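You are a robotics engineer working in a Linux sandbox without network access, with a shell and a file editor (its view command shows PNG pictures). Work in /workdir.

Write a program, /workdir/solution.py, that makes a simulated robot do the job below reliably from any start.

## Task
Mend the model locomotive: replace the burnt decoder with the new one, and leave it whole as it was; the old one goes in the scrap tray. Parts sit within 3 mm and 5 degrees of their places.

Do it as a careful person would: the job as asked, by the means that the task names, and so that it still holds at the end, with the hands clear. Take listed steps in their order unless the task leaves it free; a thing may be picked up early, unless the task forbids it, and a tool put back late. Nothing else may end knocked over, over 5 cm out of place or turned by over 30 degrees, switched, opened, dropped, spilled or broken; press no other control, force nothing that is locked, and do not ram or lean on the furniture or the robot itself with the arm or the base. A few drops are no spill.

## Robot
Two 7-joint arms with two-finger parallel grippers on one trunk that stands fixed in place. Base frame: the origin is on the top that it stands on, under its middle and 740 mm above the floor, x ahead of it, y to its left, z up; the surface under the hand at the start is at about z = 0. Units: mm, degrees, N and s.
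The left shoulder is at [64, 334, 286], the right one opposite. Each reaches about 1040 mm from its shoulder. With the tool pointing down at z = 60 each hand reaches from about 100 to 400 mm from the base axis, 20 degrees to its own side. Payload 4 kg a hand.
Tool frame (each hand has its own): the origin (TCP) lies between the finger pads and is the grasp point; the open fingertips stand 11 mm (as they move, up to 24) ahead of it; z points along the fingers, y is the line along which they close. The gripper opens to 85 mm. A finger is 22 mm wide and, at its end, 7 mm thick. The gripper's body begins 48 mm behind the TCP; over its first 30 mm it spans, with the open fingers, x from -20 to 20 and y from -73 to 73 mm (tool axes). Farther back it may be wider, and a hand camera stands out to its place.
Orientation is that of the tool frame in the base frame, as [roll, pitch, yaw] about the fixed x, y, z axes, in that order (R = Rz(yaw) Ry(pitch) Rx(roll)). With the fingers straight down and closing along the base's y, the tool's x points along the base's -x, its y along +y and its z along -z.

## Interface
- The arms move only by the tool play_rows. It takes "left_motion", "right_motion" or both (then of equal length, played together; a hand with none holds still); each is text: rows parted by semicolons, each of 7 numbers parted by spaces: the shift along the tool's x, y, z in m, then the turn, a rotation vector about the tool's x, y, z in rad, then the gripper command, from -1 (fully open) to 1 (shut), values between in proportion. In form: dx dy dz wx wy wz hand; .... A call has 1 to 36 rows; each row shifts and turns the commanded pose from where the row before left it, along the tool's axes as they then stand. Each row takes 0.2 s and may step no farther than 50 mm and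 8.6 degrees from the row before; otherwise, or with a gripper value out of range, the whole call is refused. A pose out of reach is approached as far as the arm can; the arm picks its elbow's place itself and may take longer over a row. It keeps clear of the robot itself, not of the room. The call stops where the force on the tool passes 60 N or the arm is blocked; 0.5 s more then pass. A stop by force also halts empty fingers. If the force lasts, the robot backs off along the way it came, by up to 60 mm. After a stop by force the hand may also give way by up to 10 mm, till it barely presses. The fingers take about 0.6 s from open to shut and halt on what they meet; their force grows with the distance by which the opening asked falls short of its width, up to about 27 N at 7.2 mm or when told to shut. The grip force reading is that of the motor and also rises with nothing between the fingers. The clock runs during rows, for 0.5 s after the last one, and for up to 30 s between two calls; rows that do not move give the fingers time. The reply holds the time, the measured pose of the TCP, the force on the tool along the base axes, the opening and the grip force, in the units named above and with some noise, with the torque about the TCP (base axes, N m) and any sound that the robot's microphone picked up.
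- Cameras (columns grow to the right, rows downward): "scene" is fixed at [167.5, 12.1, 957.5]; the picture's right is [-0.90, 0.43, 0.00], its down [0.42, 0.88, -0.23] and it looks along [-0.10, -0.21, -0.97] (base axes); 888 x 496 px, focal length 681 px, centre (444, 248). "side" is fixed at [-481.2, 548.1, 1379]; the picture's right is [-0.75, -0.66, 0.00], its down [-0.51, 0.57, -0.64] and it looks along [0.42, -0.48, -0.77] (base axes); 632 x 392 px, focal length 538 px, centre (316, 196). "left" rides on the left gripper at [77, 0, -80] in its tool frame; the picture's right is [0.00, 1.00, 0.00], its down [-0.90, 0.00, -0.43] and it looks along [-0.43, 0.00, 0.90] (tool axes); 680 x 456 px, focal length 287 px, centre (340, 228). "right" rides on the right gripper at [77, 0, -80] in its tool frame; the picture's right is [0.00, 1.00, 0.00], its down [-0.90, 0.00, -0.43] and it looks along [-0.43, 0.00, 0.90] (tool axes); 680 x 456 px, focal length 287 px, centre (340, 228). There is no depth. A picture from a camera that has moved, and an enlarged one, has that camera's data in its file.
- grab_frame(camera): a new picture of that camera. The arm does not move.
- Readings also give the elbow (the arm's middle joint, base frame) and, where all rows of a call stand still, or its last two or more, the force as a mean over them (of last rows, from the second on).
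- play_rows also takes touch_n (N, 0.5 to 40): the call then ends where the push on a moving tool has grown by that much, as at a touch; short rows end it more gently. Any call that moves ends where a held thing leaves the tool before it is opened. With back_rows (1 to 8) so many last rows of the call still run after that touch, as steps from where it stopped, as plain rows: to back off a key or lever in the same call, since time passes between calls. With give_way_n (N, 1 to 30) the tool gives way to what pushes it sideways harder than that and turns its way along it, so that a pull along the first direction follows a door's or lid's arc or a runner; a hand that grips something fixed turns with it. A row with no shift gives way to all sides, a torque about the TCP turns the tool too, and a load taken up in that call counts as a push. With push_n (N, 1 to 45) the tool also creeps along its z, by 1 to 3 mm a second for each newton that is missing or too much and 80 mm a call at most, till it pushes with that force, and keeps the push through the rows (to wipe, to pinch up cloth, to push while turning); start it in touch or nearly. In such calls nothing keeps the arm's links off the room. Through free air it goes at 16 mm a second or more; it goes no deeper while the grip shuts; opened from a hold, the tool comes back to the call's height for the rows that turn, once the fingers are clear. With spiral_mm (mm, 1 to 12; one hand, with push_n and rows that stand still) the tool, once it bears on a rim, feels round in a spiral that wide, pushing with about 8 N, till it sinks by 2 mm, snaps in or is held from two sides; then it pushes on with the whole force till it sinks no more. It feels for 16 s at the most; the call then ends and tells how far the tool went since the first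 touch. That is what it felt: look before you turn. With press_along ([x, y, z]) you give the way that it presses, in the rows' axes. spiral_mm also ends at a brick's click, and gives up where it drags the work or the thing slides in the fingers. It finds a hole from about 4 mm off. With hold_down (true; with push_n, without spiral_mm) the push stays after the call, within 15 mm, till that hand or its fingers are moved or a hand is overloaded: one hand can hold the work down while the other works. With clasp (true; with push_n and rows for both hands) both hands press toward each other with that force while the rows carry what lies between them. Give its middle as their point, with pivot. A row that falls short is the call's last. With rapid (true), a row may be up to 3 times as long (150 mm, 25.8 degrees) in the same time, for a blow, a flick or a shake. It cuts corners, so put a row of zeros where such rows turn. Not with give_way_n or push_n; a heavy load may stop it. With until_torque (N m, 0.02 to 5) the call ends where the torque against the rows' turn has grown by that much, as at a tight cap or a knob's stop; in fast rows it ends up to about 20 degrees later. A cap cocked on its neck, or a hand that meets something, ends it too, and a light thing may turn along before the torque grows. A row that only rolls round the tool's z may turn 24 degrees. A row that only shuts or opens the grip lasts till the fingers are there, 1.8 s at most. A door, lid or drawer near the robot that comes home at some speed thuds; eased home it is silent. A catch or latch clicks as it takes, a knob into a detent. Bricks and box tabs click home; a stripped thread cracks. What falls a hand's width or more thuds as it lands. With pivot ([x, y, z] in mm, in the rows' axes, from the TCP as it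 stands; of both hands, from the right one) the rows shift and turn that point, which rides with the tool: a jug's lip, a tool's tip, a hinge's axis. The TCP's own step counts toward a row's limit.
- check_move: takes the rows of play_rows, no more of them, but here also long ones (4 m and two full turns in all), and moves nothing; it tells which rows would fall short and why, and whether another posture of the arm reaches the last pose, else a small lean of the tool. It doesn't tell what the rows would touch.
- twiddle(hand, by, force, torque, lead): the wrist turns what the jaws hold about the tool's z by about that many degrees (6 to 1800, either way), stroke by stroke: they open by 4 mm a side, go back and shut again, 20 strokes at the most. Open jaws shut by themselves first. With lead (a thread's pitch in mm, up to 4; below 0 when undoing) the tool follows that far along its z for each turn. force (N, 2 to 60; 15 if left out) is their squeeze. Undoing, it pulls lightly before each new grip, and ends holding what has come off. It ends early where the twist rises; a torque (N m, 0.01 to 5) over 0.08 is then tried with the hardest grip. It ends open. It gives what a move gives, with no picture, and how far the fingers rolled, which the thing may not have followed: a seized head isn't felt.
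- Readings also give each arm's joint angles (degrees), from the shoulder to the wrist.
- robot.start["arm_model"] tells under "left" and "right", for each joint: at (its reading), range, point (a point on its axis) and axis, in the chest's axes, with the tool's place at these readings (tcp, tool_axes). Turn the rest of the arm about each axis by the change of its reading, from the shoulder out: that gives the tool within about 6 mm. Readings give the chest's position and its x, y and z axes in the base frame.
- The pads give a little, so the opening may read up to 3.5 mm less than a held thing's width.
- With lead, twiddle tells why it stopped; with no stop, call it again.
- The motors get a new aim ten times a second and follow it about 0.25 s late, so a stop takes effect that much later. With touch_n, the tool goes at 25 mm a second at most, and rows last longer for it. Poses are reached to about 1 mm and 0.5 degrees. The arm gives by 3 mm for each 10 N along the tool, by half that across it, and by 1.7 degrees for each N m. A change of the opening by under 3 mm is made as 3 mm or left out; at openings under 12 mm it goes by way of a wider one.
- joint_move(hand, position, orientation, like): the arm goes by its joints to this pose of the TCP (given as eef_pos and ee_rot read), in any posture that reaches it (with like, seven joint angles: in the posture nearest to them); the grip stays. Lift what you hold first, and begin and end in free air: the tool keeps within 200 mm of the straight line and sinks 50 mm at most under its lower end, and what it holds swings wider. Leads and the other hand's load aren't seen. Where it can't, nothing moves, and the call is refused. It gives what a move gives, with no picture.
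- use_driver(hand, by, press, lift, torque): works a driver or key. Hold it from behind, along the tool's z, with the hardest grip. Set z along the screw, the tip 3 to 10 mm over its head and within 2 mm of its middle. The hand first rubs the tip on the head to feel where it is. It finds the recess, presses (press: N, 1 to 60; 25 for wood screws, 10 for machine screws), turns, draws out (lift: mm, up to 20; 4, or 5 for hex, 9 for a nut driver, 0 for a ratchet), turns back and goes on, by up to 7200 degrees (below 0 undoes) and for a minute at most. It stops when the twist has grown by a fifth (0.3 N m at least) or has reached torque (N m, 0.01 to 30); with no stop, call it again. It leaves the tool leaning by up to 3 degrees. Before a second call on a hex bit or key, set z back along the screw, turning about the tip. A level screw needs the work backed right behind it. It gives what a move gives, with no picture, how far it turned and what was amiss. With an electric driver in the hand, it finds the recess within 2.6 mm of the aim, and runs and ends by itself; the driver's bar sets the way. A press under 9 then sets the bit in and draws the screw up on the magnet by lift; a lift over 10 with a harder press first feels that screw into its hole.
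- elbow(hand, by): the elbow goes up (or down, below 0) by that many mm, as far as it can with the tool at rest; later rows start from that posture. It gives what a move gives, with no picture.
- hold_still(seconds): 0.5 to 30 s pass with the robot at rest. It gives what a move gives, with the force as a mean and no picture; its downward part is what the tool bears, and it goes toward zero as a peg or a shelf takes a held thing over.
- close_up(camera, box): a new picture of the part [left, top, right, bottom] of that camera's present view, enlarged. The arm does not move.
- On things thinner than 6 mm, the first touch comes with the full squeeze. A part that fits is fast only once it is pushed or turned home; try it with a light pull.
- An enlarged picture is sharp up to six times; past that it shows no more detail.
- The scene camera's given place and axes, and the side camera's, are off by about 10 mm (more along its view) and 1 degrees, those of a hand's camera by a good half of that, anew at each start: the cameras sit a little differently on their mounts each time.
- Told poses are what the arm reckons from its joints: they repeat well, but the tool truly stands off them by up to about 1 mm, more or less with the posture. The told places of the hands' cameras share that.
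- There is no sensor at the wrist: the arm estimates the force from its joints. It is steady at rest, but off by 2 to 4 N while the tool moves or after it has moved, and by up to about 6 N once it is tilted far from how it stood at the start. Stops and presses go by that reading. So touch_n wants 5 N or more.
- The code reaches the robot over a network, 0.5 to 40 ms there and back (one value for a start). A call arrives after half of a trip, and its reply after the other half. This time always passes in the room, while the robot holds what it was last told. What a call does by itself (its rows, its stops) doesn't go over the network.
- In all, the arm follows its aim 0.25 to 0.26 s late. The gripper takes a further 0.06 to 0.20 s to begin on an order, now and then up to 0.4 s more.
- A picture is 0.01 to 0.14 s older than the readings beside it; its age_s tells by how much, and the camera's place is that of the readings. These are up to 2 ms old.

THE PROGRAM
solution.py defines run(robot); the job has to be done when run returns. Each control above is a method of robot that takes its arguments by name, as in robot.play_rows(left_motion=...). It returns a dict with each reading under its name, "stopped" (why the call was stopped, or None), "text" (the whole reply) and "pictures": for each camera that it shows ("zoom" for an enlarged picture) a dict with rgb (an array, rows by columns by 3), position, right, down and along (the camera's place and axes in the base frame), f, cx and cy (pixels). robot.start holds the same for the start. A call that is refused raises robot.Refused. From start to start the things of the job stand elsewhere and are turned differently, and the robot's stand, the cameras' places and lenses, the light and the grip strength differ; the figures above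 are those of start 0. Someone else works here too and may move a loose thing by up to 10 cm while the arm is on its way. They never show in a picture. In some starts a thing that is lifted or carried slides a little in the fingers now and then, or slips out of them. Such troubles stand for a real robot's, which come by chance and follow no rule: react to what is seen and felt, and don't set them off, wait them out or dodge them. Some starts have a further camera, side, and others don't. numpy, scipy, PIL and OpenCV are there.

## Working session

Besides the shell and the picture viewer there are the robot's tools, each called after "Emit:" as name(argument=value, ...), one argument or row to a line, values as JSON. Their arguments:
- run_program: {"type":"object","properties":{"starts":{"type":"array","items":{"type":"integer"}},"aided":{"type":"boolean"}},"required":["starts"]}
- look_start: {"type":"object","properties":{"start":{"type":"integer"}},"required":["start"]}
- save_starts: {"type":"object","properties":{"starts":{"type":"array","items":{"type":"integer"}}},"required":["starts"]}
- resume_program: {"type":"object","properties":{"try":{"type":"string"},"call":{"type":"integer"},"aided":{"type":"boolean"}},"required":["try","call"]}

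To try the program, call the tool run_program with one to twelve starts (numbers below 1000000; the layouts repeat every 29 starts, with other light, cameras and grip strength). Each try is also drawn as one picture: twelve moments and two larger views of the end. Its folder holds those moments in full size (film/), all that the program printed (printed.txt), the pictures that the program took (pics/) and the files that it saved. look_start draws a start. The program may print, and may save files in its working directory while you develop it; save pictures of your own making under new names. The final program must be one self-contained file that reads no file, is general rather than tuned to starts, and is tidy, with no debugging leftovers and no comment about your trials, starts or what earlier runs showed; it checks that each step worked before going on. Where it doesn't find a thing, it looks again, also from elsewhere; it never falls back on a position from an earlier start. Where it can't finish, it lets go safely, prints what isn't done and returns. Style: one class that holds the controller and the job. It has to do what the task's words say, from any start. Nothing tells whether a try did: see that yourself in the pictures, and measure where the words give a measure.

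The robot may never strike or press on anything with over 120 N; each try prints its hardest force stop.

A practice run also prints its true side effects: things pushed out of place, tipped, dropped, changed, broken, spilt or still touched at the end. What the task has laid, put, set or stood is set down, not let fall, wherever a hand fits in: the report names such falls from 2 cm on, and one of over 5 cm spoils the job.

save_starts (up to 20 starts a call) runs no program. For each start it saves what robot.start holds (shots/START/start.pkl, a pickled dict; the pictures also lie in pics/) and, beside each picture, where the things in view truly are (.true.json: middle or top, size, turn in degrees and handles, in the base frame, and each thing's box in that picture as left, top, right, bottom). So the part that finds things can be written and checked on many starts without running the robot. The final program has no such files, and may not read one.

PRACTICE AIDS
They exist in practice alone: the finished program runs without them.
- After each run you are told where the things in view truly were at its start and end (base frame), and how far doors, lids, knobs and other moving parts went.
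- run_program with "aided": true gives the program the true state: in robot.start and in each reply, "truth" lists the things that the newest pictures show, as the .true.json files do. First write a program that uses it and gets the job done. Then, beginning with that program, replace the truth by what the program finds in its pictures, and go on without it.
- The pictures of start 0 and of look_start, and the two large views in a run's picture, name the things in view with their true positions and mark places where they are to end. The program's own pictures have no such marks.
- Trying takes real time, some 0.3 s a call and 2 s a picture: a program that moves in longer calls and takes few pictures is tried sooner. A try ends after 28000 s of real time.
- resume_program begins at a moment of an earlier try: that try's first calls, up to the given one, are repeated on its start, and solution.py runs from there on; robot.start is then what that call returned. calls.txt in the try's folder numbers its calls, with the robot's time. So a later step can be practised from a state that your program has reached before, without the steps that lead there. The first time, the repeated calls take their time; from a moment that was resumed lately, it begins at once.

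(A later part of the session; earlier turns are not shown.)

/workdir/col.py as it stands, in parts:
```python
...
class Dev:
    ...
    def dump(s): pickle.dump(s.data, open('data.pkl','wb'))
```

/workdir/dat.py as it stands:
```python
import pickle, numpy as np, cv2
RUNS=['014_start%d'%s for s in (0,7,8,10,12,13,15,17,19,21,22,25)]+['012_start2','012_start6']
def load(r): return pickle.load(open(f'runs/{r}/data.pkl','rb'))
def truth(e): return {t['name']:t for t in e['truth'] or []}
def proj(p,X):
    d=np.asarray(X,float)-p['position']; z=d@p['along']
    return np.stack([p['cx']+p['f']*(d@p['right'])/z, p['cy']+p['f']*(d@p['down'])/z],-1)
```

View /workdir/v/t.png

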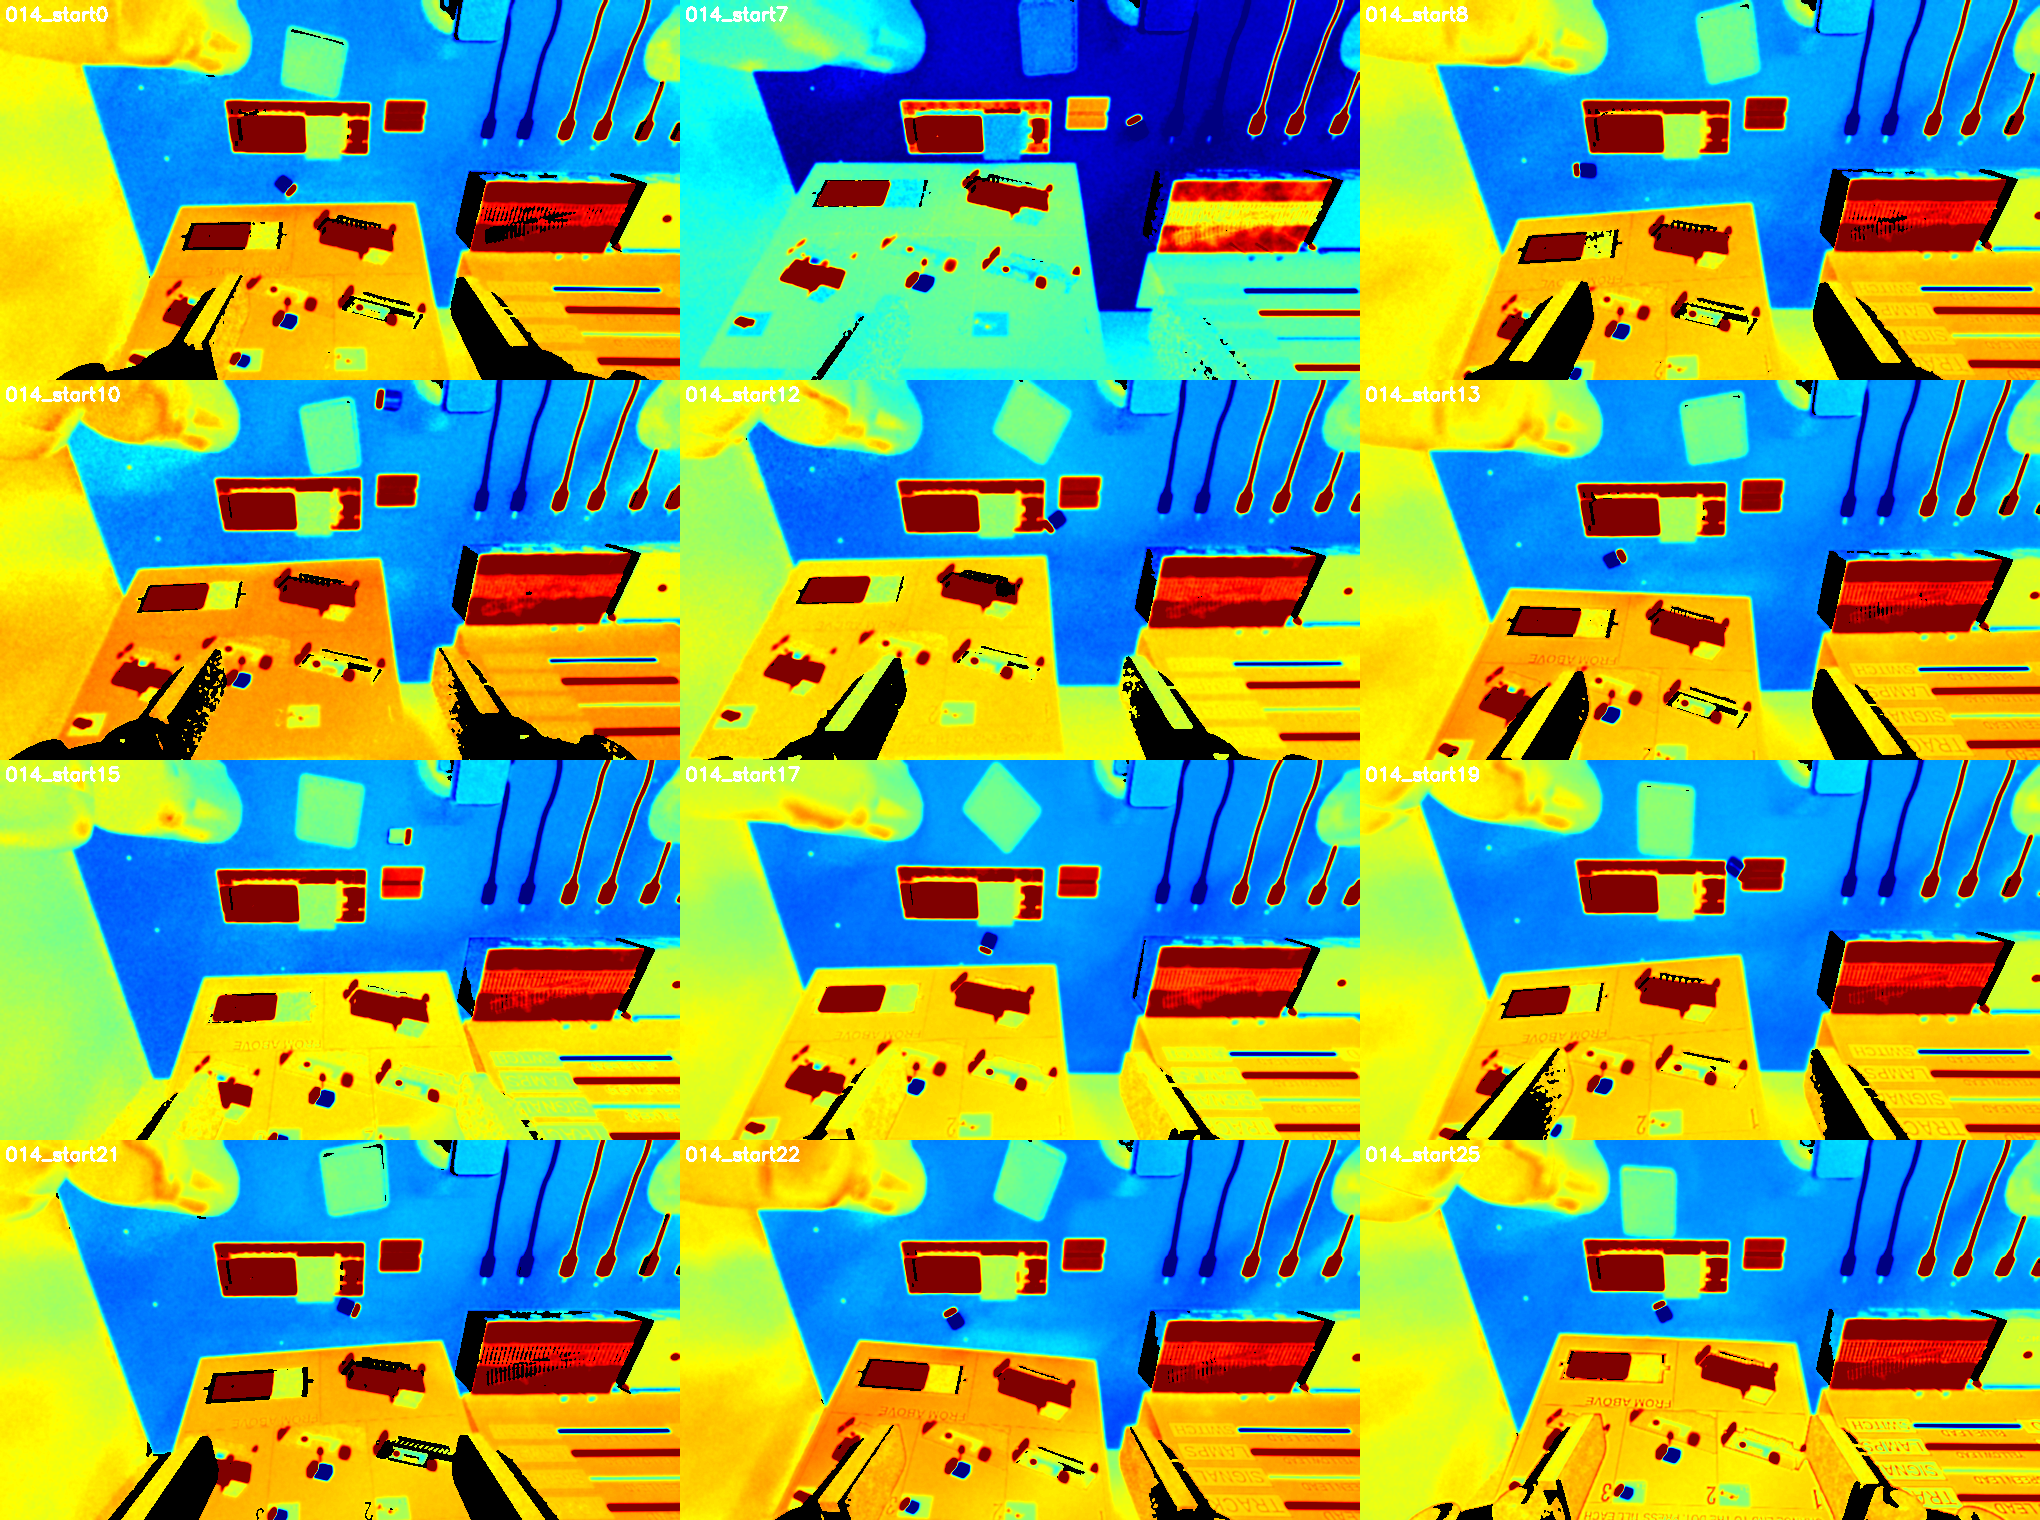

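```bash
cd /workdir && cat > vis.py <<'E'
from types import SimpleNamespace as Bag
import cv2
import numpy as np
from scipy.spatial.transform import Rotation

UP = np.array([0., 0., 1.])

def unit(v):
    return v / (np.linalg.norm(v, axis=-1, keepdims=True) + 1e-12)

def pose(position=(0, 0, 0), rotation=np.eye(3)):
    T = np.eye(4)
    T[:3, :3], T[:3, 3] = rotation, position
    return T

def turn(axes, degrees):
    return Rotation.from_euler(axes, degrees, degrees=True).as_matrix()

def nudge(step):
    return pose(step[:3], Rotation.from_rotvec(step[3:], degrees=True).as_matrix())

def apply(T, points):
    return np.asarray(points, float) @ T[:3, :3].T + T[:3, 3]

inv = np.linalg.inv

def model(*parts):
    """A thing made of boxes (colour, x range, y range, z range, edge radius), with points along their edges."""
    boxes = np.array([np.transpose(p[1:4]) for p in parts], float)
    rows = []
    for index, (box, part) in enumerate(zip(boxes, parts)):
        for axis in range(3):
            length = box[1, axis] - box[0, axis] - 2 * part[4] - 1
            for along in np.linspace(-.5, .5, max(2, int(length / max(1, np.ptp(boxes[0], axis=0).max() / 30)))):
                for a, b in np.ndindex(2, 2):
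                    point, first, second = box.mean(0), np.zeros(3), np.zeros(3)
                    i, j = (axis + 1) % 3, (axis + 2) % 3
                    point[axis] += along * length
                    point[i], point[j], first[i], second[j] = box[a, i], box[b, j], 2 * a - 1, 2 * b - 1
                    rows.append([*point, *first, *second, part[4], index])
    rows = np.array(rows)
    return Bag(colours=[p[0] for p in parts], boxes=boxes, points=rows[:, :3], first=rows[:, 3:6],
               second=rows[:, 6:9], radius=rows[:, 9:10], part=rows[:, 10].astype(int))

COLOURS = {
    'orange': lambda a, b: (a > .19) & (b < .1 * a) & (b > -.55 * a),
    'gold': lambda a, b: (a > .15) & (b > .33 * a) & (b < 2 * a),
    'blue': lambda a, b: (a < -.06) & (b < .02) & (a + 2 * b < -.15) & (b > a),
    'green': lambda a, b: (b > .06) & (b > 2 * abs(a + .02)),
    'pink': lambda a, b: (a > .04) & (b < -.08) & (b < -1.1 * a),
    'grey': lambda a, b: (abs(a + .03) < .032) & (abs(b) < .04),
    'paper': lambda a, b: (abs(a - .035) < .04) & (abs(b) < .06),
    'table': lambda a, b: (abs(a + .095) < .033) & (abs(b - .015) < .035),
}

def finger_length(width):
    return np.sqrt(57.15 ** 2 - (width / 2 - 4.9) ** 2) - 32

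def finger_boxes(width):
    half, tip = width / 2, finger_length(width)
    one = np.array([[[-11.5, half - .3, tip - 38], [11.5, half + 7.5, tip + .5]],
                    [[-14, half + 6, tip - 55], [14, half + 16, tip - 12]],
                    [[-20, half, -80], [20, 73, tip - 38]]])
    return np.concatenate([one, np.sort(one * [1, -1, 1], axis=1)])

def ray_hits(boxes, eye, rays):
    """How far each ray goes to each box; infinite where it misses."""
    ends = (boxes - eye) / (rays[:, None, None] + 1e-12)
    near, far = ends.min(2).max(2), ends.max(2).min(2)
    return np.where((near <= far) & (near > 0), near, np.inf)

def project(view, T, points):
    """Pixels and depths of points, given the pose T of their frame in the camera's."""
    local = apply(T, points)
    depth = np.maximum(local[..., 2], 1)
    return view.centre + view.f * local[..., :2] / depth[..., None], depth

def sample(image, pixels):
    return cv2.remap(image, pixels.astype(np.float32), None, cv2.INTER_LINEAR, borderMode=cv2.BORDER_REPLICATE)

class Eyes:
    def __init__(self):
        self.mount = np.eye(4)
        self.balance = np.ones(3)

    def view(self, picture, tool, width):
        told = pose(picture['position'], np.transpose([picture[k] for k in ('right', 'down', 'along')]))
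        return Bag(rgb=cv2.GaussianBlur(picture['rgb'].astype(np.float32), (0, 0), 1), f=picture['f'],
                   centre=np.array([picture['cx'], picture['cy']]) - .5, size=np.array(picture['rgb'].shape[1::-1]),
                   told=told, tool=tool, fingers=finger_boxes(width), masks={})

    def camera(self, view):
        return view.told @ self.mount

    def chroma(self, view):
        red, green, blue = np.moveaxis(view.rgb * self.balance.astype(np.float32), -1, 0)
        total = red + green + blue + 10
        return (red - blue) / total, (2 * green - red - blue) / total

    def mask(self, view, colour):
        if colour not in view.masks:
            view.masks[colour] = COLOURS[colour](*self.chroma(view)).astype(np.float32)
        return view.masks[colour]

    def balance_colours(self, view):
        ground = np.stack(np.meshgrid(np.arange(40, 260, 4), np.arange(-400, 60, 4), 0), -1)[:, :, 0]
        colours = sample(view.rgb, project(view, inv(self.camera(view)), ground)[0]).reshape(-1, 3) + 1
        colours /= colours.sum(1, keepdims=True)
        counts = [np.sum(np.linalg.norm(colours - c, axis=1) < .012) for c in colours[::20]]
        commonest = colours[::20][np.argmax(counts)]
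        table = colours[np.linalg.norm(colours - commonest, axis=1) < .015].mean(0)
        self.balance = np.array([.29, .337, .374]) / table

    def render(self, thing, T, view, pixels):
        """Which part each pixel shows: -1 for none, -2 behind a finger or out of the picture."""
        rays = np.c_[(pixels - view.centre) / view.f, np.ones(len(pixels))]
        seen, own = inv(T) @ self.camera(view), inv(view.tool) @ self.camera(view)
        reach = ray_hits(thing.boxes, seen[:3, 3], rays @ seen[:3, :3].T)
        fingers = ray_hits(view.fingers, own[:3, 3], rays @ own[:3, :3].T).min(1)
        part = np.where(np.isfinite(reach.min(1)), reach.argmin(1), -1)
        behind = fingers < np.minimum(reach.min(1), np.linalg.norm(seen[:3, 3]) + 80)
        part[behind | np.any((pixels < 3) | (pixels > view.size - 4), axis=1)] = -2
        return part

    def match_edges(self, thing, T, view, reach):
        """Pairs the thing's visible outline and colour borders with edges in the picture, within reach (mm)."""
        local = inv(self.camera(view)) @ T
        sight = inv(local)[:3, 3] - thing.points
        front = [np.sum(n * sight, 1) > 0 for n in (thing.first, thing.second)]
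        tangent, corner = np.cross(thing.first, thing.second), thing.first + thing.second
        outward = unit(np.cross(tangent, sight))
        outward *= np.sign(np.sum(outward * corner, 1))[:, None]
        sides = [self.render(thing, T, view, project(view, local, thing.points + s * outward)[0]) for s in (-.7, .7)]
        names = np.array(thing.colours + ['hidden', ''])
        keep = np.flatnonzero((front[0] | front[1]) & (np.minimum(*sides) > -2) & (names[sides[0]] != names[sides[1]])
                              & ((sides[0] == thing.part) | ((sides[1] == thing.part) & front[0] & front[1])))
        points = (thing.points + (front[0] ^ front[1])[:, None] * thing.radius * (outward - corner))[keep]
        if len(keep) < 5:
            return None
        pixels, depth = project(view, local, points)
        along = unit(project(view, local, points + tangent[keep])[0] - pixels)
        across = along[:, ::-1] * [1, -1]
        across *= np.sign(np.sum(across * (project(view, local, points + outward[keep])[0] - pixels), 1))[:, None]
        scale = np.median(depth) / view.f
        span = int(max(2, reach / scale)) + 5
        steps = np.arange(-span, span + 1)
        lines = pixels[:, None] + steps[:, None] * across[:, None]
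        profile = lambda image: sum(sample(image, lines + s * along[:, None]) for s in (-2, 0, 2)) / 3
        slope = np.linalg.norm(np.gradient(profile(view.rgb), axis=1), axis=2)
        inside = np.zeros_like(slope)
        for colour in set(thing.colours):
            sign = 1. * (names[sides[0][keep]] == colour) - (names[sides[1][keep]] == colour)
            inside += sign[:, None] * profile(self.mask(view, colour))
        gate = cv2.filter2D(inside, -1, np.array([[1, 1, 1, 0, 0, 0, -1, -1, -1]]) / 3).clip(0, 1)
        score = np.sqrt(slope) * gate * (1 - .3 * abs(steps) / span) * (abs(steps) <= span - 4)
        rows, best = np.arange(len(keep)), score.argmax(1)
        found = (gate[rows, best] > .4) & (slope[rows, best] > 1.5)
        for _ in range(2):
            best = (best - 1 + np.argmax([slope[rows, (best + d).clip(0, 2 * span)] for d in (-1, 0, 1)], 0)).clip(1, 2 * span - 1)
        before, peak, after = (slope[rows, best + d] for d in (-1, 0, 1))
        shift = steps[best] + np.clip((before - after) / (2 * np.minimum(before + after - 2 * peak, -1e-6)), -.5, .5)
        return Bag(view=view, points=points[found], across=across[found], scale=scale, sought=len(keep), keep=keep[found],
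                   pixels=(pixels + shift[:, None] * across)[found])

    def fit(self, thing, prior, slack, views, reaches=(3, 1.5, .8, .5), calibrate=False):
        """Refines a pose on the edges in the views. slack: how far it may be off (mm and degrees, its own axes)."""
        slack = np.r_[slack, [4, 4, 4, .6, .6, .6]][:12 if calibrate else 6]
        x, share = np.zeros(len(slack)), 0
        for reach in reaches:
            matches = [m for m in (self.match_edges(thing, prior @ nudge(x[:6]), v, reach) for v in views) if m and len(m.points)]
            if not matches:
                return prior, 0
            noise = np.concatenate([np.full(len(m.points), np.hypot(.1, .7 * m.scale)) for m in matches])
            weight = np.concatenate([np.full(len(m.points), 50 / max(m.sought, 50)) for m in matches]) / noise ** 2

            def misses(x):
                mount = nudge(x[6:]) if calibrate else self.mount
                T = prior @ nudge(x[:6])
                return np.concatenate([m.scale * np.sum(m.across * (project(m.view, inv(m.view.told @ mount) @ T, m.points)[0] - m.pixels), 1) for m in matches])

            for width in (.6, .4, .25, .15):
                miss = misses(x)
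                slopes = np.transpose([(misses(x + d) - miss) / .01 for d in .01 * np.eye(len(x))])
                trust = weight / (1 + (miss / (noise + width * reach)) ** 2) ** 2
                x = x - np.linalg.solve(slopes.T * trust @ slopes + np.diag(slack ** -2.), slopes.T * trust @ miss + x / slack ** 2)
            if calibrate:
                self.mount = nudge(x[6:])
            share = np.sum(abs(misses(x)) < 3 * noise) / sum(m.sought for m in matches)
        self.last = matches, misses(x), x
        return prior @ nudge(x[:6]), share
E
cat > vt.py <<'E'
from dat import *
from vis import *
def tool(e): return pose(e['pos'],turn('xyz',e['rot']))
def V(E,e): return E.view(e['pic'],tool(e),e['w'])
def tpose(t): return pose(t['centre'],turn('z',t['yaw']))
def six(T): return np.r_[T[:3,3],Rotation.from_matrix(T[:3,:3]).as_euler('xyz',degrees=True)]
def fmt(v,n=2): return '['+' '.join(('%.'+str(n)+'f')%x for x in v)+']'
def draw(E,thing,T,view,reach=.6,label='',crop=True):
    im=np.ascontiguousarray(view.rgb[:,:,::-1].clip(0,255).astype(np.uint8)); m=E.match_edges(thing,T,view,reach)
    local=inv(E.camera(view))@T
    allp=project(view,local,thing.points)[0]; k=1;o=np.zeros(2)
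    if crop:
        lo,hi=allp.min(0).clip(0,view.size),allp.max(0).clip(0,view.size); c=(lo+hi)/2; k=max(1,min(4,(view.size/(hi-lo+20)).min()))
        o=c-view.size/k/2; im=cv2.warpAffine(im,np.array([[k,0,-o[0]*k],[0,k,-o[1]*k]]),(680,456),flags=cv2.INTER_CUBIC)
    P=lambda u:tuple(int(round(a*8)) for a in (u-o)*k)
    if m:
        for p in project(view,local,m.points)[0]: cv2.circle(im,P(p),10,(0,255,0),-1,cv2.LINE_AA,3)
        for p in m.pixels: cv2.circle(im,P(p),7,(255,0,255),-1,cv2.LINE_AA,3)
    cv2.putText(im,label,(5,20),0,.6,(0,255,255),2); return im
def sheet(a,cols=3,name='v/t.png'):
    a=list(a)
    while len(a)%cols: a.append(a[0]*0)
    cv2.imwrite(name,np.vstack([np.hstack(a[i:i+cols]) for i in range(0,len(a),cols)]))
E
cat > t1.py <<'E'
from vt import *
SHELL=model(('orange',(-21,65),(-19,19),(0,46),1.5),('orange',(-64,-21),(-27,27),(0,54),1.),('grey',(-66,-20),(-28,28),(54,57),.5),('grey',(35,42),(-3.5,3.5),(46,56),2))
ims=[]
for r in RUNS:
    D=load(r); E=Eyes(); E.balance_colours(V(E,D['o1']))
    t=truth(D['c3'])['locomotive shell']; T0=pose([*t['centre'][:2],51],turn('z',t['yaw']))
    ks=['c1','c2','c3','o4']; vs=[V(E,D[k]) for k in ks]
    T,q=E.fit(SHELL,T0,[10,10,.3,.3,.3,3],vs,(10,6,4,2,1,.6),True)
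    print(r,fmt(six(T)),'q%.2f'%q,fmt(E.last[2][6:]),'rms %.2f'%np.std(E.last[1]), fmt(E.balance))
    if r==RUNS[6]:
        ims+=[draw(E,SHELL,T,v,1.5,k) for k,v in zip(ks,vs)]
        for k in ('g1','s1'):
            v=V(E,D[k]); t=truth(D[k])['locomotive shell']; T1=T if k=='g1' else pose([*t['centre'][:2],0],turn('z',t['yaw']))
            T1,q=E.fit(SHELL,T1,[5,5,5,1,5,1],[v]); print(k,fmt(six(T1)),q); ims.append(draw(E,SHELL,T1,v,1.5,k))
sheet(ims)
E
time python t1.py
```

```text
014_start0 [179.76 -220.14 50.96 0.47 0.31 -90.56] q0.73 [-4.64 5.03 -5.69 0.18 0.03 -0.55] rms 0.96 [1.01 0.99 1.00]
014_start7 [179.65 -219.30 51.07 0.36 0.50 -90.28] q0.70 [-2.95 -1.19 12.42 -0.15 -0.23 0.12] rms 1.08 [1.02 1.00 0.98]
014_start8 [179.57 -220.90 51.02 -0.01 0.21 -90.11] q0.76 [-1.20 2.40 4.41 -0.12 -0.21 -0.26] rms 1.01 [0.98 1.01 1.01]
014_start10 [179.27 -218.43 50.95 0.09 1.10 -91.23] q0.79 [7.19 9.11 -5.72 0.19 -0.52 1.41] rms 0.82 [1.04 1.02 0.96]
014_start12 [178.17 -218.95 50.98 0.41 0.68 -90.90] q0.67 [4.84 5.34 -2.42 -0.04 -0.32 0.93] rms 1.14 [0.99 0.99 1.01]
014_start13 [179.52 -219.79 51.03 0.32 0.36 -90.19] q0.78 [-1.36 0.98 7.07 0.18 0.31 0.47] rms 0.90 [0.96 1.02 1.02]
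014_start15 [180.85 -220.59 51.06 0.52 0.61 -91.08] q0.77 [0.65 -3.65 11.09 1.29 -0.22 0.57] rms 0.92 [0.96 1.01 1.02]
g1 [182.28 -218.80 45.81 2.66 2.23 -90.69] 0.7887323943661971
s1 [172.48 24.22 1.31 -0.34 -0.42 -0.41] 0.817258883248731
014_start17 [181.91 -218.64 50.98 0.78 0.35 -91.79] q0.71 [3.06 2.89 -1.72 1.53 -0.05 0.77] rms 1.07 [0.97 1.01 1.02]
014_start19 [179.38 -218.41 51.03 0.07 1.42 -91.11] q0.72 [5.84 4.98 9.11 0.67 -0.71 0.40] rms 0.99 [0.95 1.00 1.04]
014_start21 [179.63 -217.83 51.05 0.25 1.24 -91.03] q0.71 [3.71 2.64 9.94 0.82 -0.56 0.88] rms 1.01 [1.02 1.00 0.99]
014_start22 [179.05 -221.90 51.01 0.41 0.07 -90.63] q0.76 [4.42 1.68 2.59 0.08 -0.76 -0.02] rms 0.92 [0.98 0.99 1.02]
014_start25 [180.04 -220.30 50.96 0.18 -0.02 -90.93] q0.74 [-1.59 4.36 -6.10 -0.14 -0.33 0.32] rms 0.94 [0.91 0.99 1.10]
012_start2 [186.10 -214.88 50.96 0.26 0.13 -89.90] q0.56 [3.44 12.38 -1.26 0.16 -0.04 0.17] rms 1.12 [0.99 1.01 1.00]
012_start6 [181.07 -219.93 50.98 0.53 0.29 -90.10] q0.74 [9.29 4.25 -2.67 -0.02 -0.32 0.12] rms 1.15 [1.00 1.01 0.99]
real	0m3.460s
user	0m3.480s
sys	0m0.155s
```

View /workdir/v/t.png

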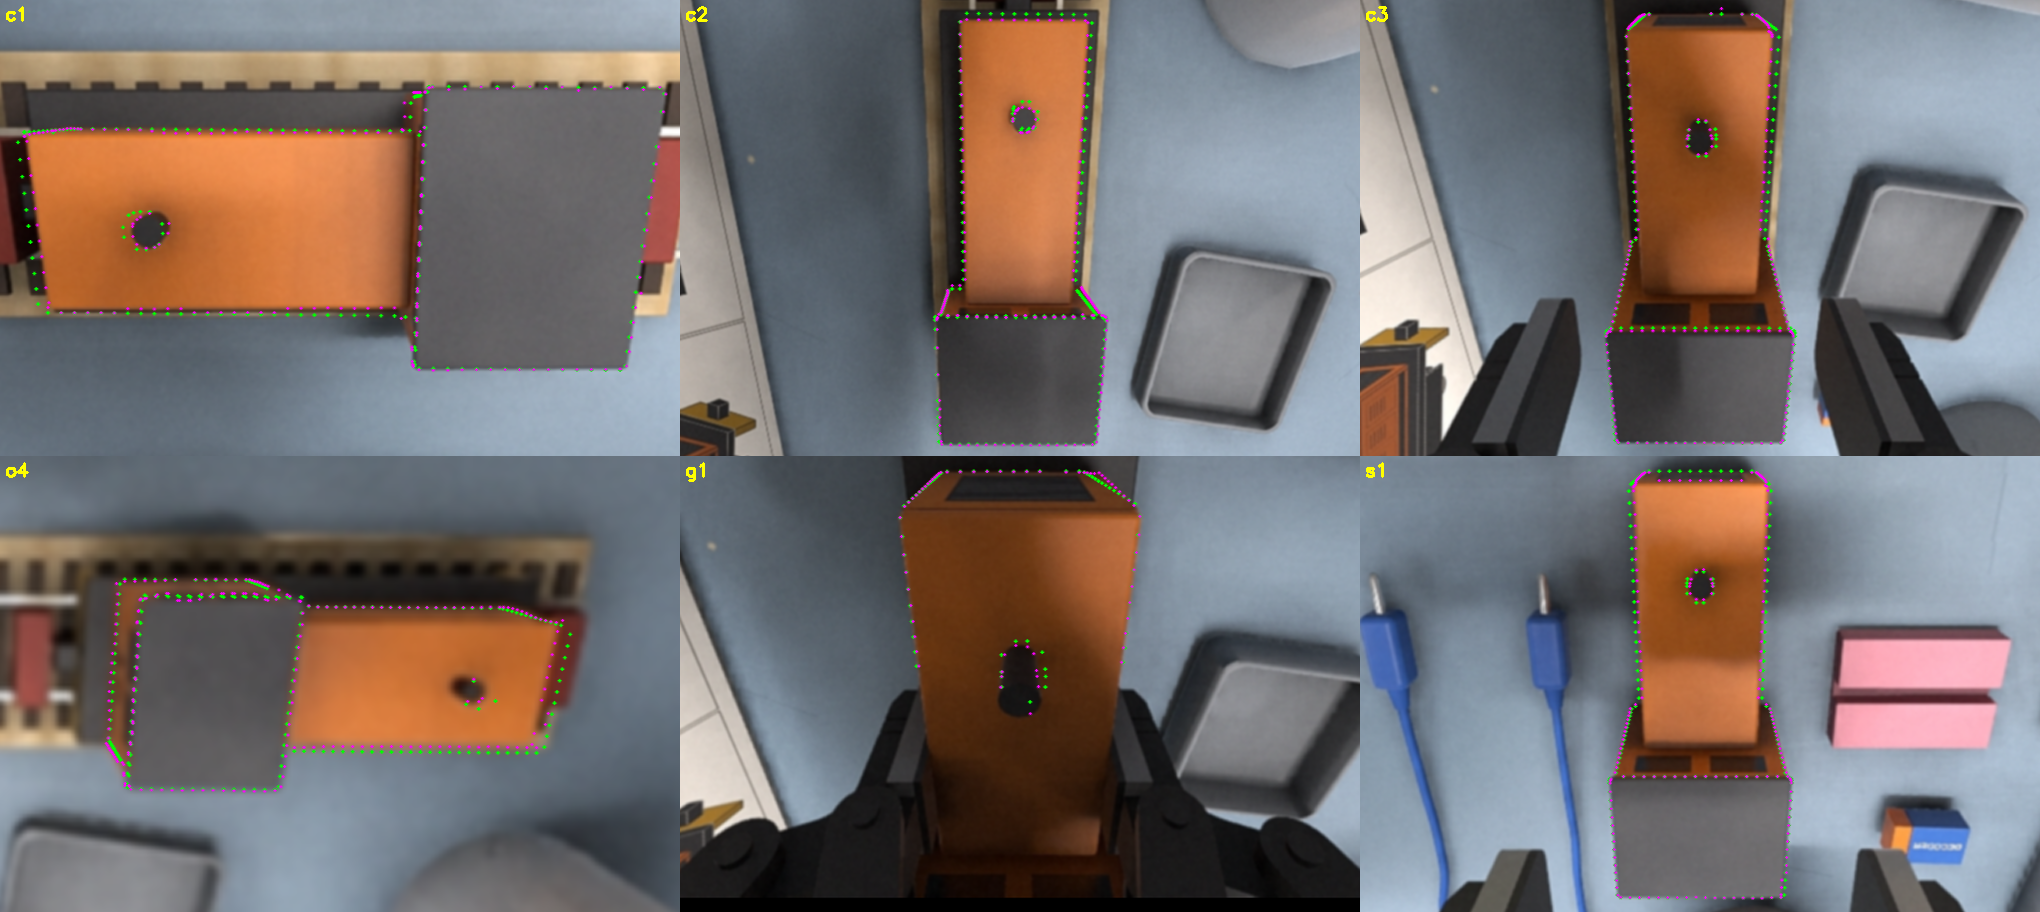

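```bash
cd /workdir && cat > bundle.py <<'E'
from vt import *
from scipy.optimize import least_squares
from scipy.sparse import lil_matrix
def dims_fit(build, d0, groups, reaches, dslack=3., verbose=True):
    """groups: list of Bag(E, items=[Bag(T, slack, views)], cal=bool). returns dims"""
    names=list(d0); d=np.array([d0[n] for n in names],float); dprior=d.copy()
    mk=lambda d: build(Bag(**dict(zip(names,d))))
    for g in groups:
        g.c=getattr(g,'c',np.zeros(6))
        for it in g.items: it.x=np.zeros(6); it.vx=np.zeros((len(it.views),6))
    for reach in reaches:
        M=mk(d); dB=[(mk(d+e).boxes-M.boxes)/.01 for e in .01*np.eye(len(d))]
        for g in groups:
            g.E.mount=nudge(g.c)
            for it in g.items:
                it.ms=[]
                for v,vx in zip(it.views,it.vx):
                    if not hasattr(v,'told0'): v.told0=v.told
                    v.told=v.told0@nudge(vx); m=g.E.match_edges(M,it.T@nudge(it.x),v,reach)
                    if m and len(m.points):
                        pt=M.part[m.keep]; fr=((M.points[m.keep]-M.boxes[pt,0])/(M.boxes[pt,1]-M.boxes[pt,0]))
                        m.dP=np.array([b[pt,0]*(1-fr)+b[pt,1]*fr for b in dB]); it.ms.append(m)
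                    else: it.ms.append(None)
        dl=d.copy()
        for width in (.6,.3,.15):
            H=np.diag(np.full(len(d),dslack**-2.)); b=(d-dprior)/dslack**2; back=[]; rs=[]
            for g in groups:
                sl=[[5,5,5,.6,.6,.6] if g.cal else [1e-3]*6]+[np.r_[it.slack,np.tile(getattr(it,'vslack',[.4,.4,.4,.1,.1,.1]),len(it.views))] for it in g.items]
                sl=np.concatenate(sl); x=np.concatenate([g.c]+[np.r_[it.x,it.vx.ravel()] for it in g.items]); x0=np.zeros(len(x))
                if not g.cal: x0[:6]=g.c
                n=len(d)+len(x); Hh=np.zeros((n,n)); bb=np.zeros(n); o=6
                for it in g.items:
                    for k,m in enumerate(it.ms):
                        if m is None: continue
                        idx=np.r_[np.arange(len(d)),len(d)+np.arange(6),len(d)+o+np.arange(6),len(d)+o+6+6*k+np.arange(6)]
                        p=np.r_[d,x][idx]; nd=len(d)
                        def f(p):
                            P=m.points+np.tensordot(p[:nd]-dl,m.dP,1)
                            return m.scale*np.sum(m.across*(project(m.view,inv(m.view.told0@nudge(p[nd+12:])@nudge(p[nd:nd+6]))@it.T@nudge(p[nd+6:nd+12]),P)[0]-m.pixels),1)
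                        r=f(p); J=np.transpose([(f(p+e)-r)/.01 for e in .01*np.eye(len(p))]); no=np.hypot(.1,.7*m.scale)
                        w=50/max(m.sought,50)/no**2/(1+(r/(no+width*reach))**2)**2
                        Hh[np.ix_(idx,idx)]+=J.T*w@J; bb[idx]+=J.T*w@r; rs.append(r)
                    o+=6+6*len(it.views)
                nd=len(d); A=Hh[nd:,nd:]+np.diag(sl**-2.); bl=bb[nd:]+(x-x0)/sl**2; Ai=np.linalg.inv(A); B=Hh[:nd,nd:]
                H+=Hh[:nd,:nd]-B@Ai@B.T; b+=bb[:nd]-B@Ai@bl; back.append((x,Ai,bl,B))
            dd=-np.linalg.solve(H,b); d=d+dd
            for g,(x,Ai,bl,B) in zip(groups,back):
                x=x-Ai@(bl+B.T@dd); g.c=x[:6]; o=6
                for it in g.items: it.x=x[o:o+6]; it.vx=x[o+6:o+6+6*len(it.views)].reshape(-1,6); o+=6+6*len(it.views)
        if verbose: print(reach,' '.join('%s=%.2f'%a for a in zip(names,d)),'mad %.3f'%np.median(abs(np.concatenate(rs))))
    print('sd',fmt(np.sqrt(np.diag(np.linalg.inv(H)))))
    for g in groups: g.E.mount=nudge(g.c)
    return mk(d)
E
cat > t2.py <<'E'
from bundle import *
build=lambda d: model(('orange',(d.cf,d.nose),(-19,19),(0,d.hood),d.r),('orange',(d.cr,d.cf),(-d.cw,d.cw),(0,d.rb),1.),('grey',(d.rr,d.rr+d.rl),(-d.rw,d.rw),(d.rb,d.rt),.5),('grey',(d.ch-d.chr,d.ch+d.chr),(-d.chr,d.chr),(d.hood,d.cht),2))
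d0=dict(cf=-21,nose=65,hood=41,r=1.5,cr=-64,cw=27,rb=54,rt=57,rr=-66,rl=46,rw=28,ch=38,chr=3.3,cht=52)
G=[]
for r in RUNS[:12]+RUNS[13:]:
    D=load(r); E=Eyes(); E.balance_colours(V(E,D['o1']))
    t=truth(D['c3'])['locomotive shell']; T0=pose([*t['centre'][:2],51],turn('z',t['yaw']))
    G.append(Bag(r=r,E=E,cal=True,items=[Bag(T=T0,slack=[.5,.5,.1,.1,.1,.2],views=[V(E,D[k]) for k in ['c1','c2','c3','o4','o1z','g1']])]))
M=dims_fit(build,d0,G,(12,8,5,3,2,1.2,.8,.6))
for g in G: print(g.r,fmt(g.c),fmt(g.items[0].x),'vx',fmt(g.items[0].vx.std(0)))
g=G[6]; it=g.items[0]; sheet([draw(g.E,M,it.T@nudge(it.x),v,1.) for v in it.views])
pickle.dump({g.r:g.c for g in G},open('cal.pkl','wb'))
E
time python t2.py
```

```text
12 cf=-20.23 nose=65.15 hood=16.86 r=1.50 cr=-66.79 cw=27.37 rb=32.85 rt=35.03 rr=-66.00 rl=46.76 rw=28.06 ch=38.52 chr=2.87 cht=28.62 mad 0.355
8 cf=-19.96 nose=64.94 hood=14.92 r=1.50 cr=-66.34 cw=27.30 rb=31.86 rt=33.92 rr=-65.78 rl=46.60 rw=27.90 ch=38.18 chr=3.04 cht=27.91 mad 0.231
5 cf=-19.60 nose=64.97 hood=12.02 r=1.50 cr=-66.09 cw=27.16 rb=28.98 rt=31.23 rr=-65.74 rl=46.56 rw=27.89 ch=38.22 chr=3.05 cht=25.02 mad 0.216
3 cf=-19.36 nose=65.03 hood=10.65 r=1.50 cr=-66.01 cw=26.99 rb=27.69 rt=29.92 rr=-65.71 rl=46.60 rw=27.91 ch=38.32 chr=3.07 cht=23.57 mad 0.164
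2 cf=-19.35 nose=65.07 hood=10.27 r=1.50 cr=-65.98 cw=26.99 rb=27.28 rt=29.56 rr=-65.70 rl=46.60 rw=27.92 ch=38.36 chr=3.07 cht=23.14 mad 0.148
1.2 cf=-19.36 nose=65.08 hood=10.95 r=1.50 cr=-65.84 cw=27.00 rb=27.88 rt=30.21 rr=-65.71 rl=46.61 rw=27.93 ch=38.41 chr=3.09 cht=23.66 mad 0.141
0.8 cf=-19.41 nose=65.04 hood=13.91 r=1.50 cr=-65.78 cw=27.04 rb=30.57 rt=33.03 rr=-65.78 rl=46.64 rw=27.96 ch=38.47 chr=3.12 cht=26.03 mad 0.139
0.6 cf=-19.54 nose=64.94 hood=20.85 r=1.50 cr=-65.83 cw=27.15 rb=36.87 rt=39.66 rr=-65.94 rl=46.70 rw=28.04 ch=38.50 chr=3.16 cht=31.57 mad 0.144
sd [0.17 0.18 0.54 3.00 0.20 0.04 0.50 0.52 0.17 0.05 0.03 0.18 0.02 0.47]
014_start0 [-5.45 -4.78 8.92 -0.32 0.29 -0.77] [0.16 -0.35 0.00 0.02 -0.01 -0.07] vx [0.10 0.19 0.20 0.05 0.03 0.02]
014_start7 [-2.65 -9.44 28.16 -0.31 -0.30 -0.07] [-0.57 -0.33 0.01 0.04 0.02 0.05] vx [0.17 0.08 0.41 0.02 0.05 0.04]
014_start8 [-0.22 -4.94 19.73 -0.11 -0.43 -0.31] [0.18 -0.21 0.01 0.01 0.01 0.05] vx [0.19 0.13 0.08 0.05 0.03 0.02]
014_start10 [5.93 -2.62 11.21 -0.65 0.04 0.38] [-0.25 -0.41 0.00 0.03 -0.00 0.07] vx [0.20 0.09 0.25 0.03 0.04 0.02]
014_start12 [3.16 -4.19 14.56 -0.44 0.07 0.29] [-0.45 -1.33 0.01 0.03 0.02 0.10] vx [0.23 0.23 0.30 0.05 0.08 0.02]
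014_start13 [-0.61 -7.69 21.71 -0.10 0.15 0.38] [0.21 -0.62 0.01 0.01 0.04 0.06] vx [0.11 0.20 0.23 0.06 0.03 0.02]
014_start15 [-0.09 -14.94 26.14 0.44 0.18 0.06] [0.57 0.18 0.01 0.01 0.05 -0.05] vx [0.15 0.35 0.26 0.07 0.05 0.03]
014_start17 [1.20 -9.20 14.48 0.50 0.63 -0.24] [-0.35 0.91 0.01 0.00 -0.01 -0.08] vx [0.20 0.15 0.08 0.03 0.04 0.04]
014_start19 [3.87 -5.90 25.77 0.00 -0.03 -0.26] [-0.08 -0.33 0.01 0.01 -0.00 -0.05] vx [0.06 0.20 0.16 0.04 0.02 0.02]
014_start21 [1.55 -7.60 26.81 0.31 0.18 0.22] [-0.50 -0.08 0.01 0.03 0.02 0.03] vx [0.12 0.16 0.23 0.02 0.02 0.01]
014_start22 [4.10 -6.92 18.07 -0.27 -0.60 -0.34] [1.05 -0.71 0.01 0.01 -0.00 0.03] vx [0.20 0.21 0.14 0.05 0.06 0.03]
014_start25 [-2.32 -5.59 8.87 -0.73 -0.01 -0.24] [0.14 0.06 0.00 -0.01 -0.01 -0.09] vx [0.12 0.18 0.12 0.03 0.03 0.01]
012_start6 [8.38 -5.59 11.86 -0.48 -0.05 -0.04] [-0.09 0.14 0.01 0.00 0.01 -0.01] vx [0.19 0.22 0.22 0.05 0.04 0.03]
real	0m8.999s
user	0m8.540s
sys	0m0.607s
```

View /workdir/v/t.png

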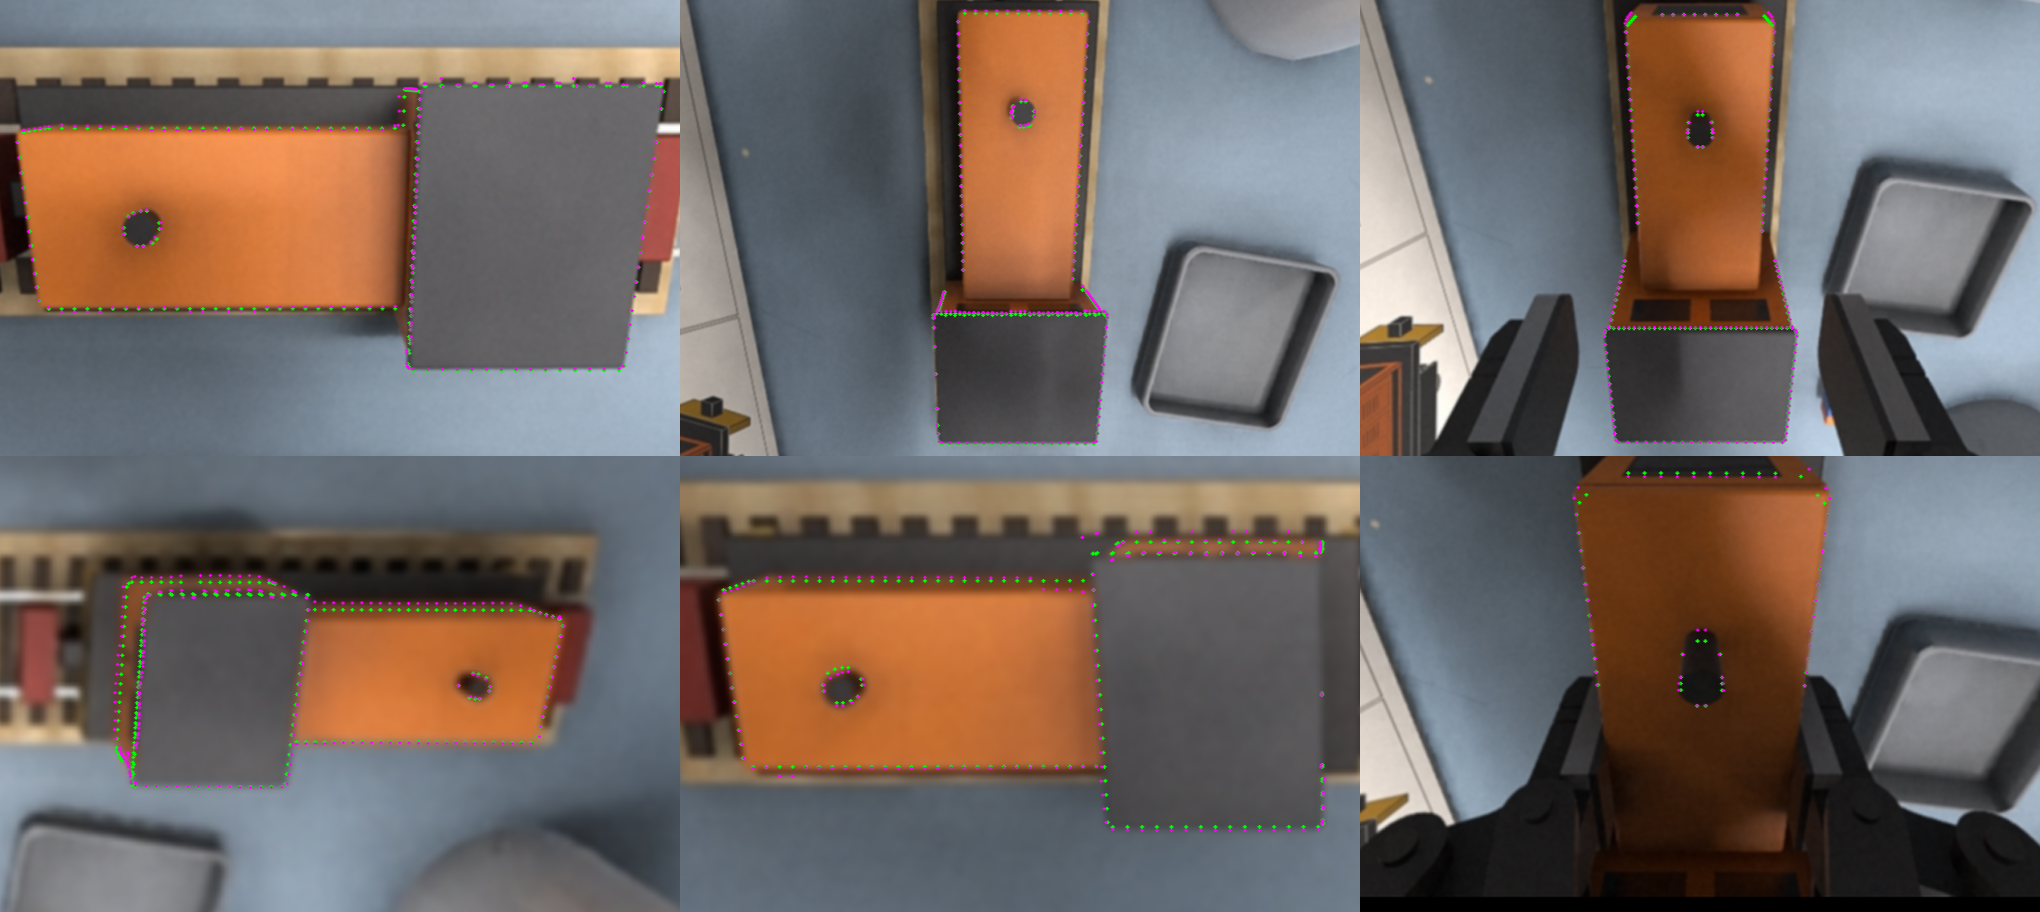

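```bash
cd /workdir && python - <<'E'
s=open('t2.py').read()
s=s.replace("(d.rb,d.rt),.5)","(d.rb,57),.5)").replace("(d.hood,d.cht),2))","(d.hood,d.cht),2),('grey',(d.nose,d.nose+.3),(-d.gw,d.gw),(d.g0,d.g1),0))")
s=s.replace("hood=41","hood=38").replace("rb=54,rt=57","rb=54.7").replace("cht=52","cht=51,gw=13,g0=7,g1=32").replace("cf=-21","cf=-19.5").replace("cr=-64","cr=-65")
s=s.replace("(12,8,5,3,2,1.2,.8,.6))","(10,6,3,2,1.2,.8,.6),dslack=.5)")
open('t2.py','w').write(s)
E
time python t2.py
```

```text
10 cf=-19.63 nose=65.06 hood=38.29 r=1.50 cr=-64.85 cw=27.11 rb=54.98 rr=-66.10 rl=46.70 rw=28.01 ch=38.22 chr=2.83 cht=50.61 gw=12.56 g0=9.06 g1=31.61 mad 0.283
6 cf=-19.54 nose=65.09 hood=37.72 r=1.50 cr=-65.16 cw=27.09 rb=54.78 rr=-65.79 rl=46.55 rw=27.90 ch=38.14 chr=3.04 cht=50.94 gw=12.13 g0=11.01 g1=33.08 mad 0.174
3 cf=-19.54 nose=65.10 hood=37.54 r=1.50 cr=-65.36 cw=27.06 rb=54.62 rr=-65.72 rl=46.49 rw=27.88 ch=38.15 chr=3.03 cht=50.84 gw=12.15 g0=10.89 g1=33.07 mad 0.154
2 cf=-19.53 nose=65.12 hood=37.49 r=1.50 cr=-65.34 cw=27.04 rb=54.58 rr=-65.69 rl=46.47 rw=27.87 ch=38.17 chr=3.04 cht=50.78 gw=12.17 g0=10.44 g1=32.99 mad 0.148
1.2 cf=-19.51 nose=65.13 hood=37.46 r=1.50 cr=-65.31 cw=27.03 rb=54.56 rr=-65.66 rl=46.46 rw=27.87 ch=38.20 chr=3.04 cht=50.73 gw=12.19 g0=10.06 g1=32.84 mad 0.144
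0.8 cf=-19.49 nose=65.15 hood=37.45 r=1.50 cr=-65.30 cw=27.03 rb=54.57 rr=-65.65 rl=46.47 rw=27.88 ch=38.22 chr=3.05 cht=50.72 gw=12.20 g0=9.46 g1=32.77 mad 0.142
0.6 cf=-19.48 nose=65.16 hood=37.46 r=1.50 cr=-65.29 cw=27.02 rb=54.58 rr=-65.65 rl=46.47 rw=27.88 ch=38.23 chr=3.05 cht=50.73 gw=12.19 g0=8.88 g1=32.77 mad 0.141
sd [0.14 0.14 0.11 0.50 0.16 0.03 0.09 0.14 0.05 0.03 0.14 0.02 0.16 0.05 0.39 0.23]
014_start0 [-5.36 4.20 -5.47 0.01 0.26 -0.80] [0.18 -0.22 -0.00 0.04 -0.02 -0.06] vx [0.08 0.10 0.14 0.01 0.02 0.02]
014_start7 [-2.78 -0.55 13.82 0.02 -0.26 -0.10] [-0.58 -0.16 0.00 0.04 -0.02 0.06] vx [0.20 0.23 0.40 0.04 0.06 0.02]
014_start8 [-0.14 3.49 5.13 0.11 -0.46 -0.35] [0.28 -0.10 0.00 0.02 -0.01 0.07] vx [0.18 0.12 0.05 0.02 0.03 0.02]
014_start10 [5.75 5.96 -3.19 -0.41 0.07 0.36] [-0.25 -0.29 -0.00 0.04 -0.03 0.07] vx [0.22 0.19 0.28 0.06 0.04 0.03]
014_start12 [3.17 4.43 0.13 -0.20 0.08 0.26] [-0.42 -1.23 -0.00 0.06 0.00 0.09] vx [0.29 0.12 0.31 0.05 0.09 0.02]
014_start13 [-0.50 1.23 7.27 0.21 0.12 0.35] [0.25 -0.51 0.00 0.04 0.01 0.07] vx [0.11 0.10 0.11 0.02 0.02 0.02]
014_start15 [-0.23 -5.46 11.92 0.88 0.18 0.05] [0.69 0.37 0.01 0.00 0.02 -0.05] vx [0.10 0.12 0.08 0.03 0.03 0.02]
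014_start17 [1.03 -0.16 0.25 0.82 0.66 -0.28] [-0.32 1.06 -0.00 -0.02 -0.03 -0.07] vx [0.18 0.31 0.19 0.07 0.03 0.04]
014_start19 [3.98 2.69 11.22 0.28 -0.07 -0.28] [-0.13 -0.29 0.00 0.04 0.01 -0.06] vx [0.10 0.11 0.09 0.02 0.02 0.01]
014_start21 [1.66 1.15 12.33 0.60 0.13 0.23] [-0.55 0.00 0.00 0.04 0.01 0.02] vx [0.07 0.08 0.14 0.04 0.02 0.01]
014_start22 [4.27 1.84 3.61 0.02 -0.68 -0.39] [1.15 -0.62 0.00 0.02 -0.02 0.04] vx [0.19 0.11 0.08 0.04 0.05 0.03]
014_start25 [-2.14 3.65 -5.42 -0.33 -0.06 -0.29] [0.20 0.15 -0.00 0.03 -0.03 -0.08] vx [0.11 0.12 0.08 0.03 0.03 0.02]
012_start6 [8.27 3.20 -2.40 -0.21 -0.04 -0.07] [-0.03 0.31 -0.00 0.00 0.00 -0.01] vx [0.19 0.13 0.11 0.04 0.03 0.02]
real	0m8.453s
user	0m8.078s
sys	0m0.592s
```

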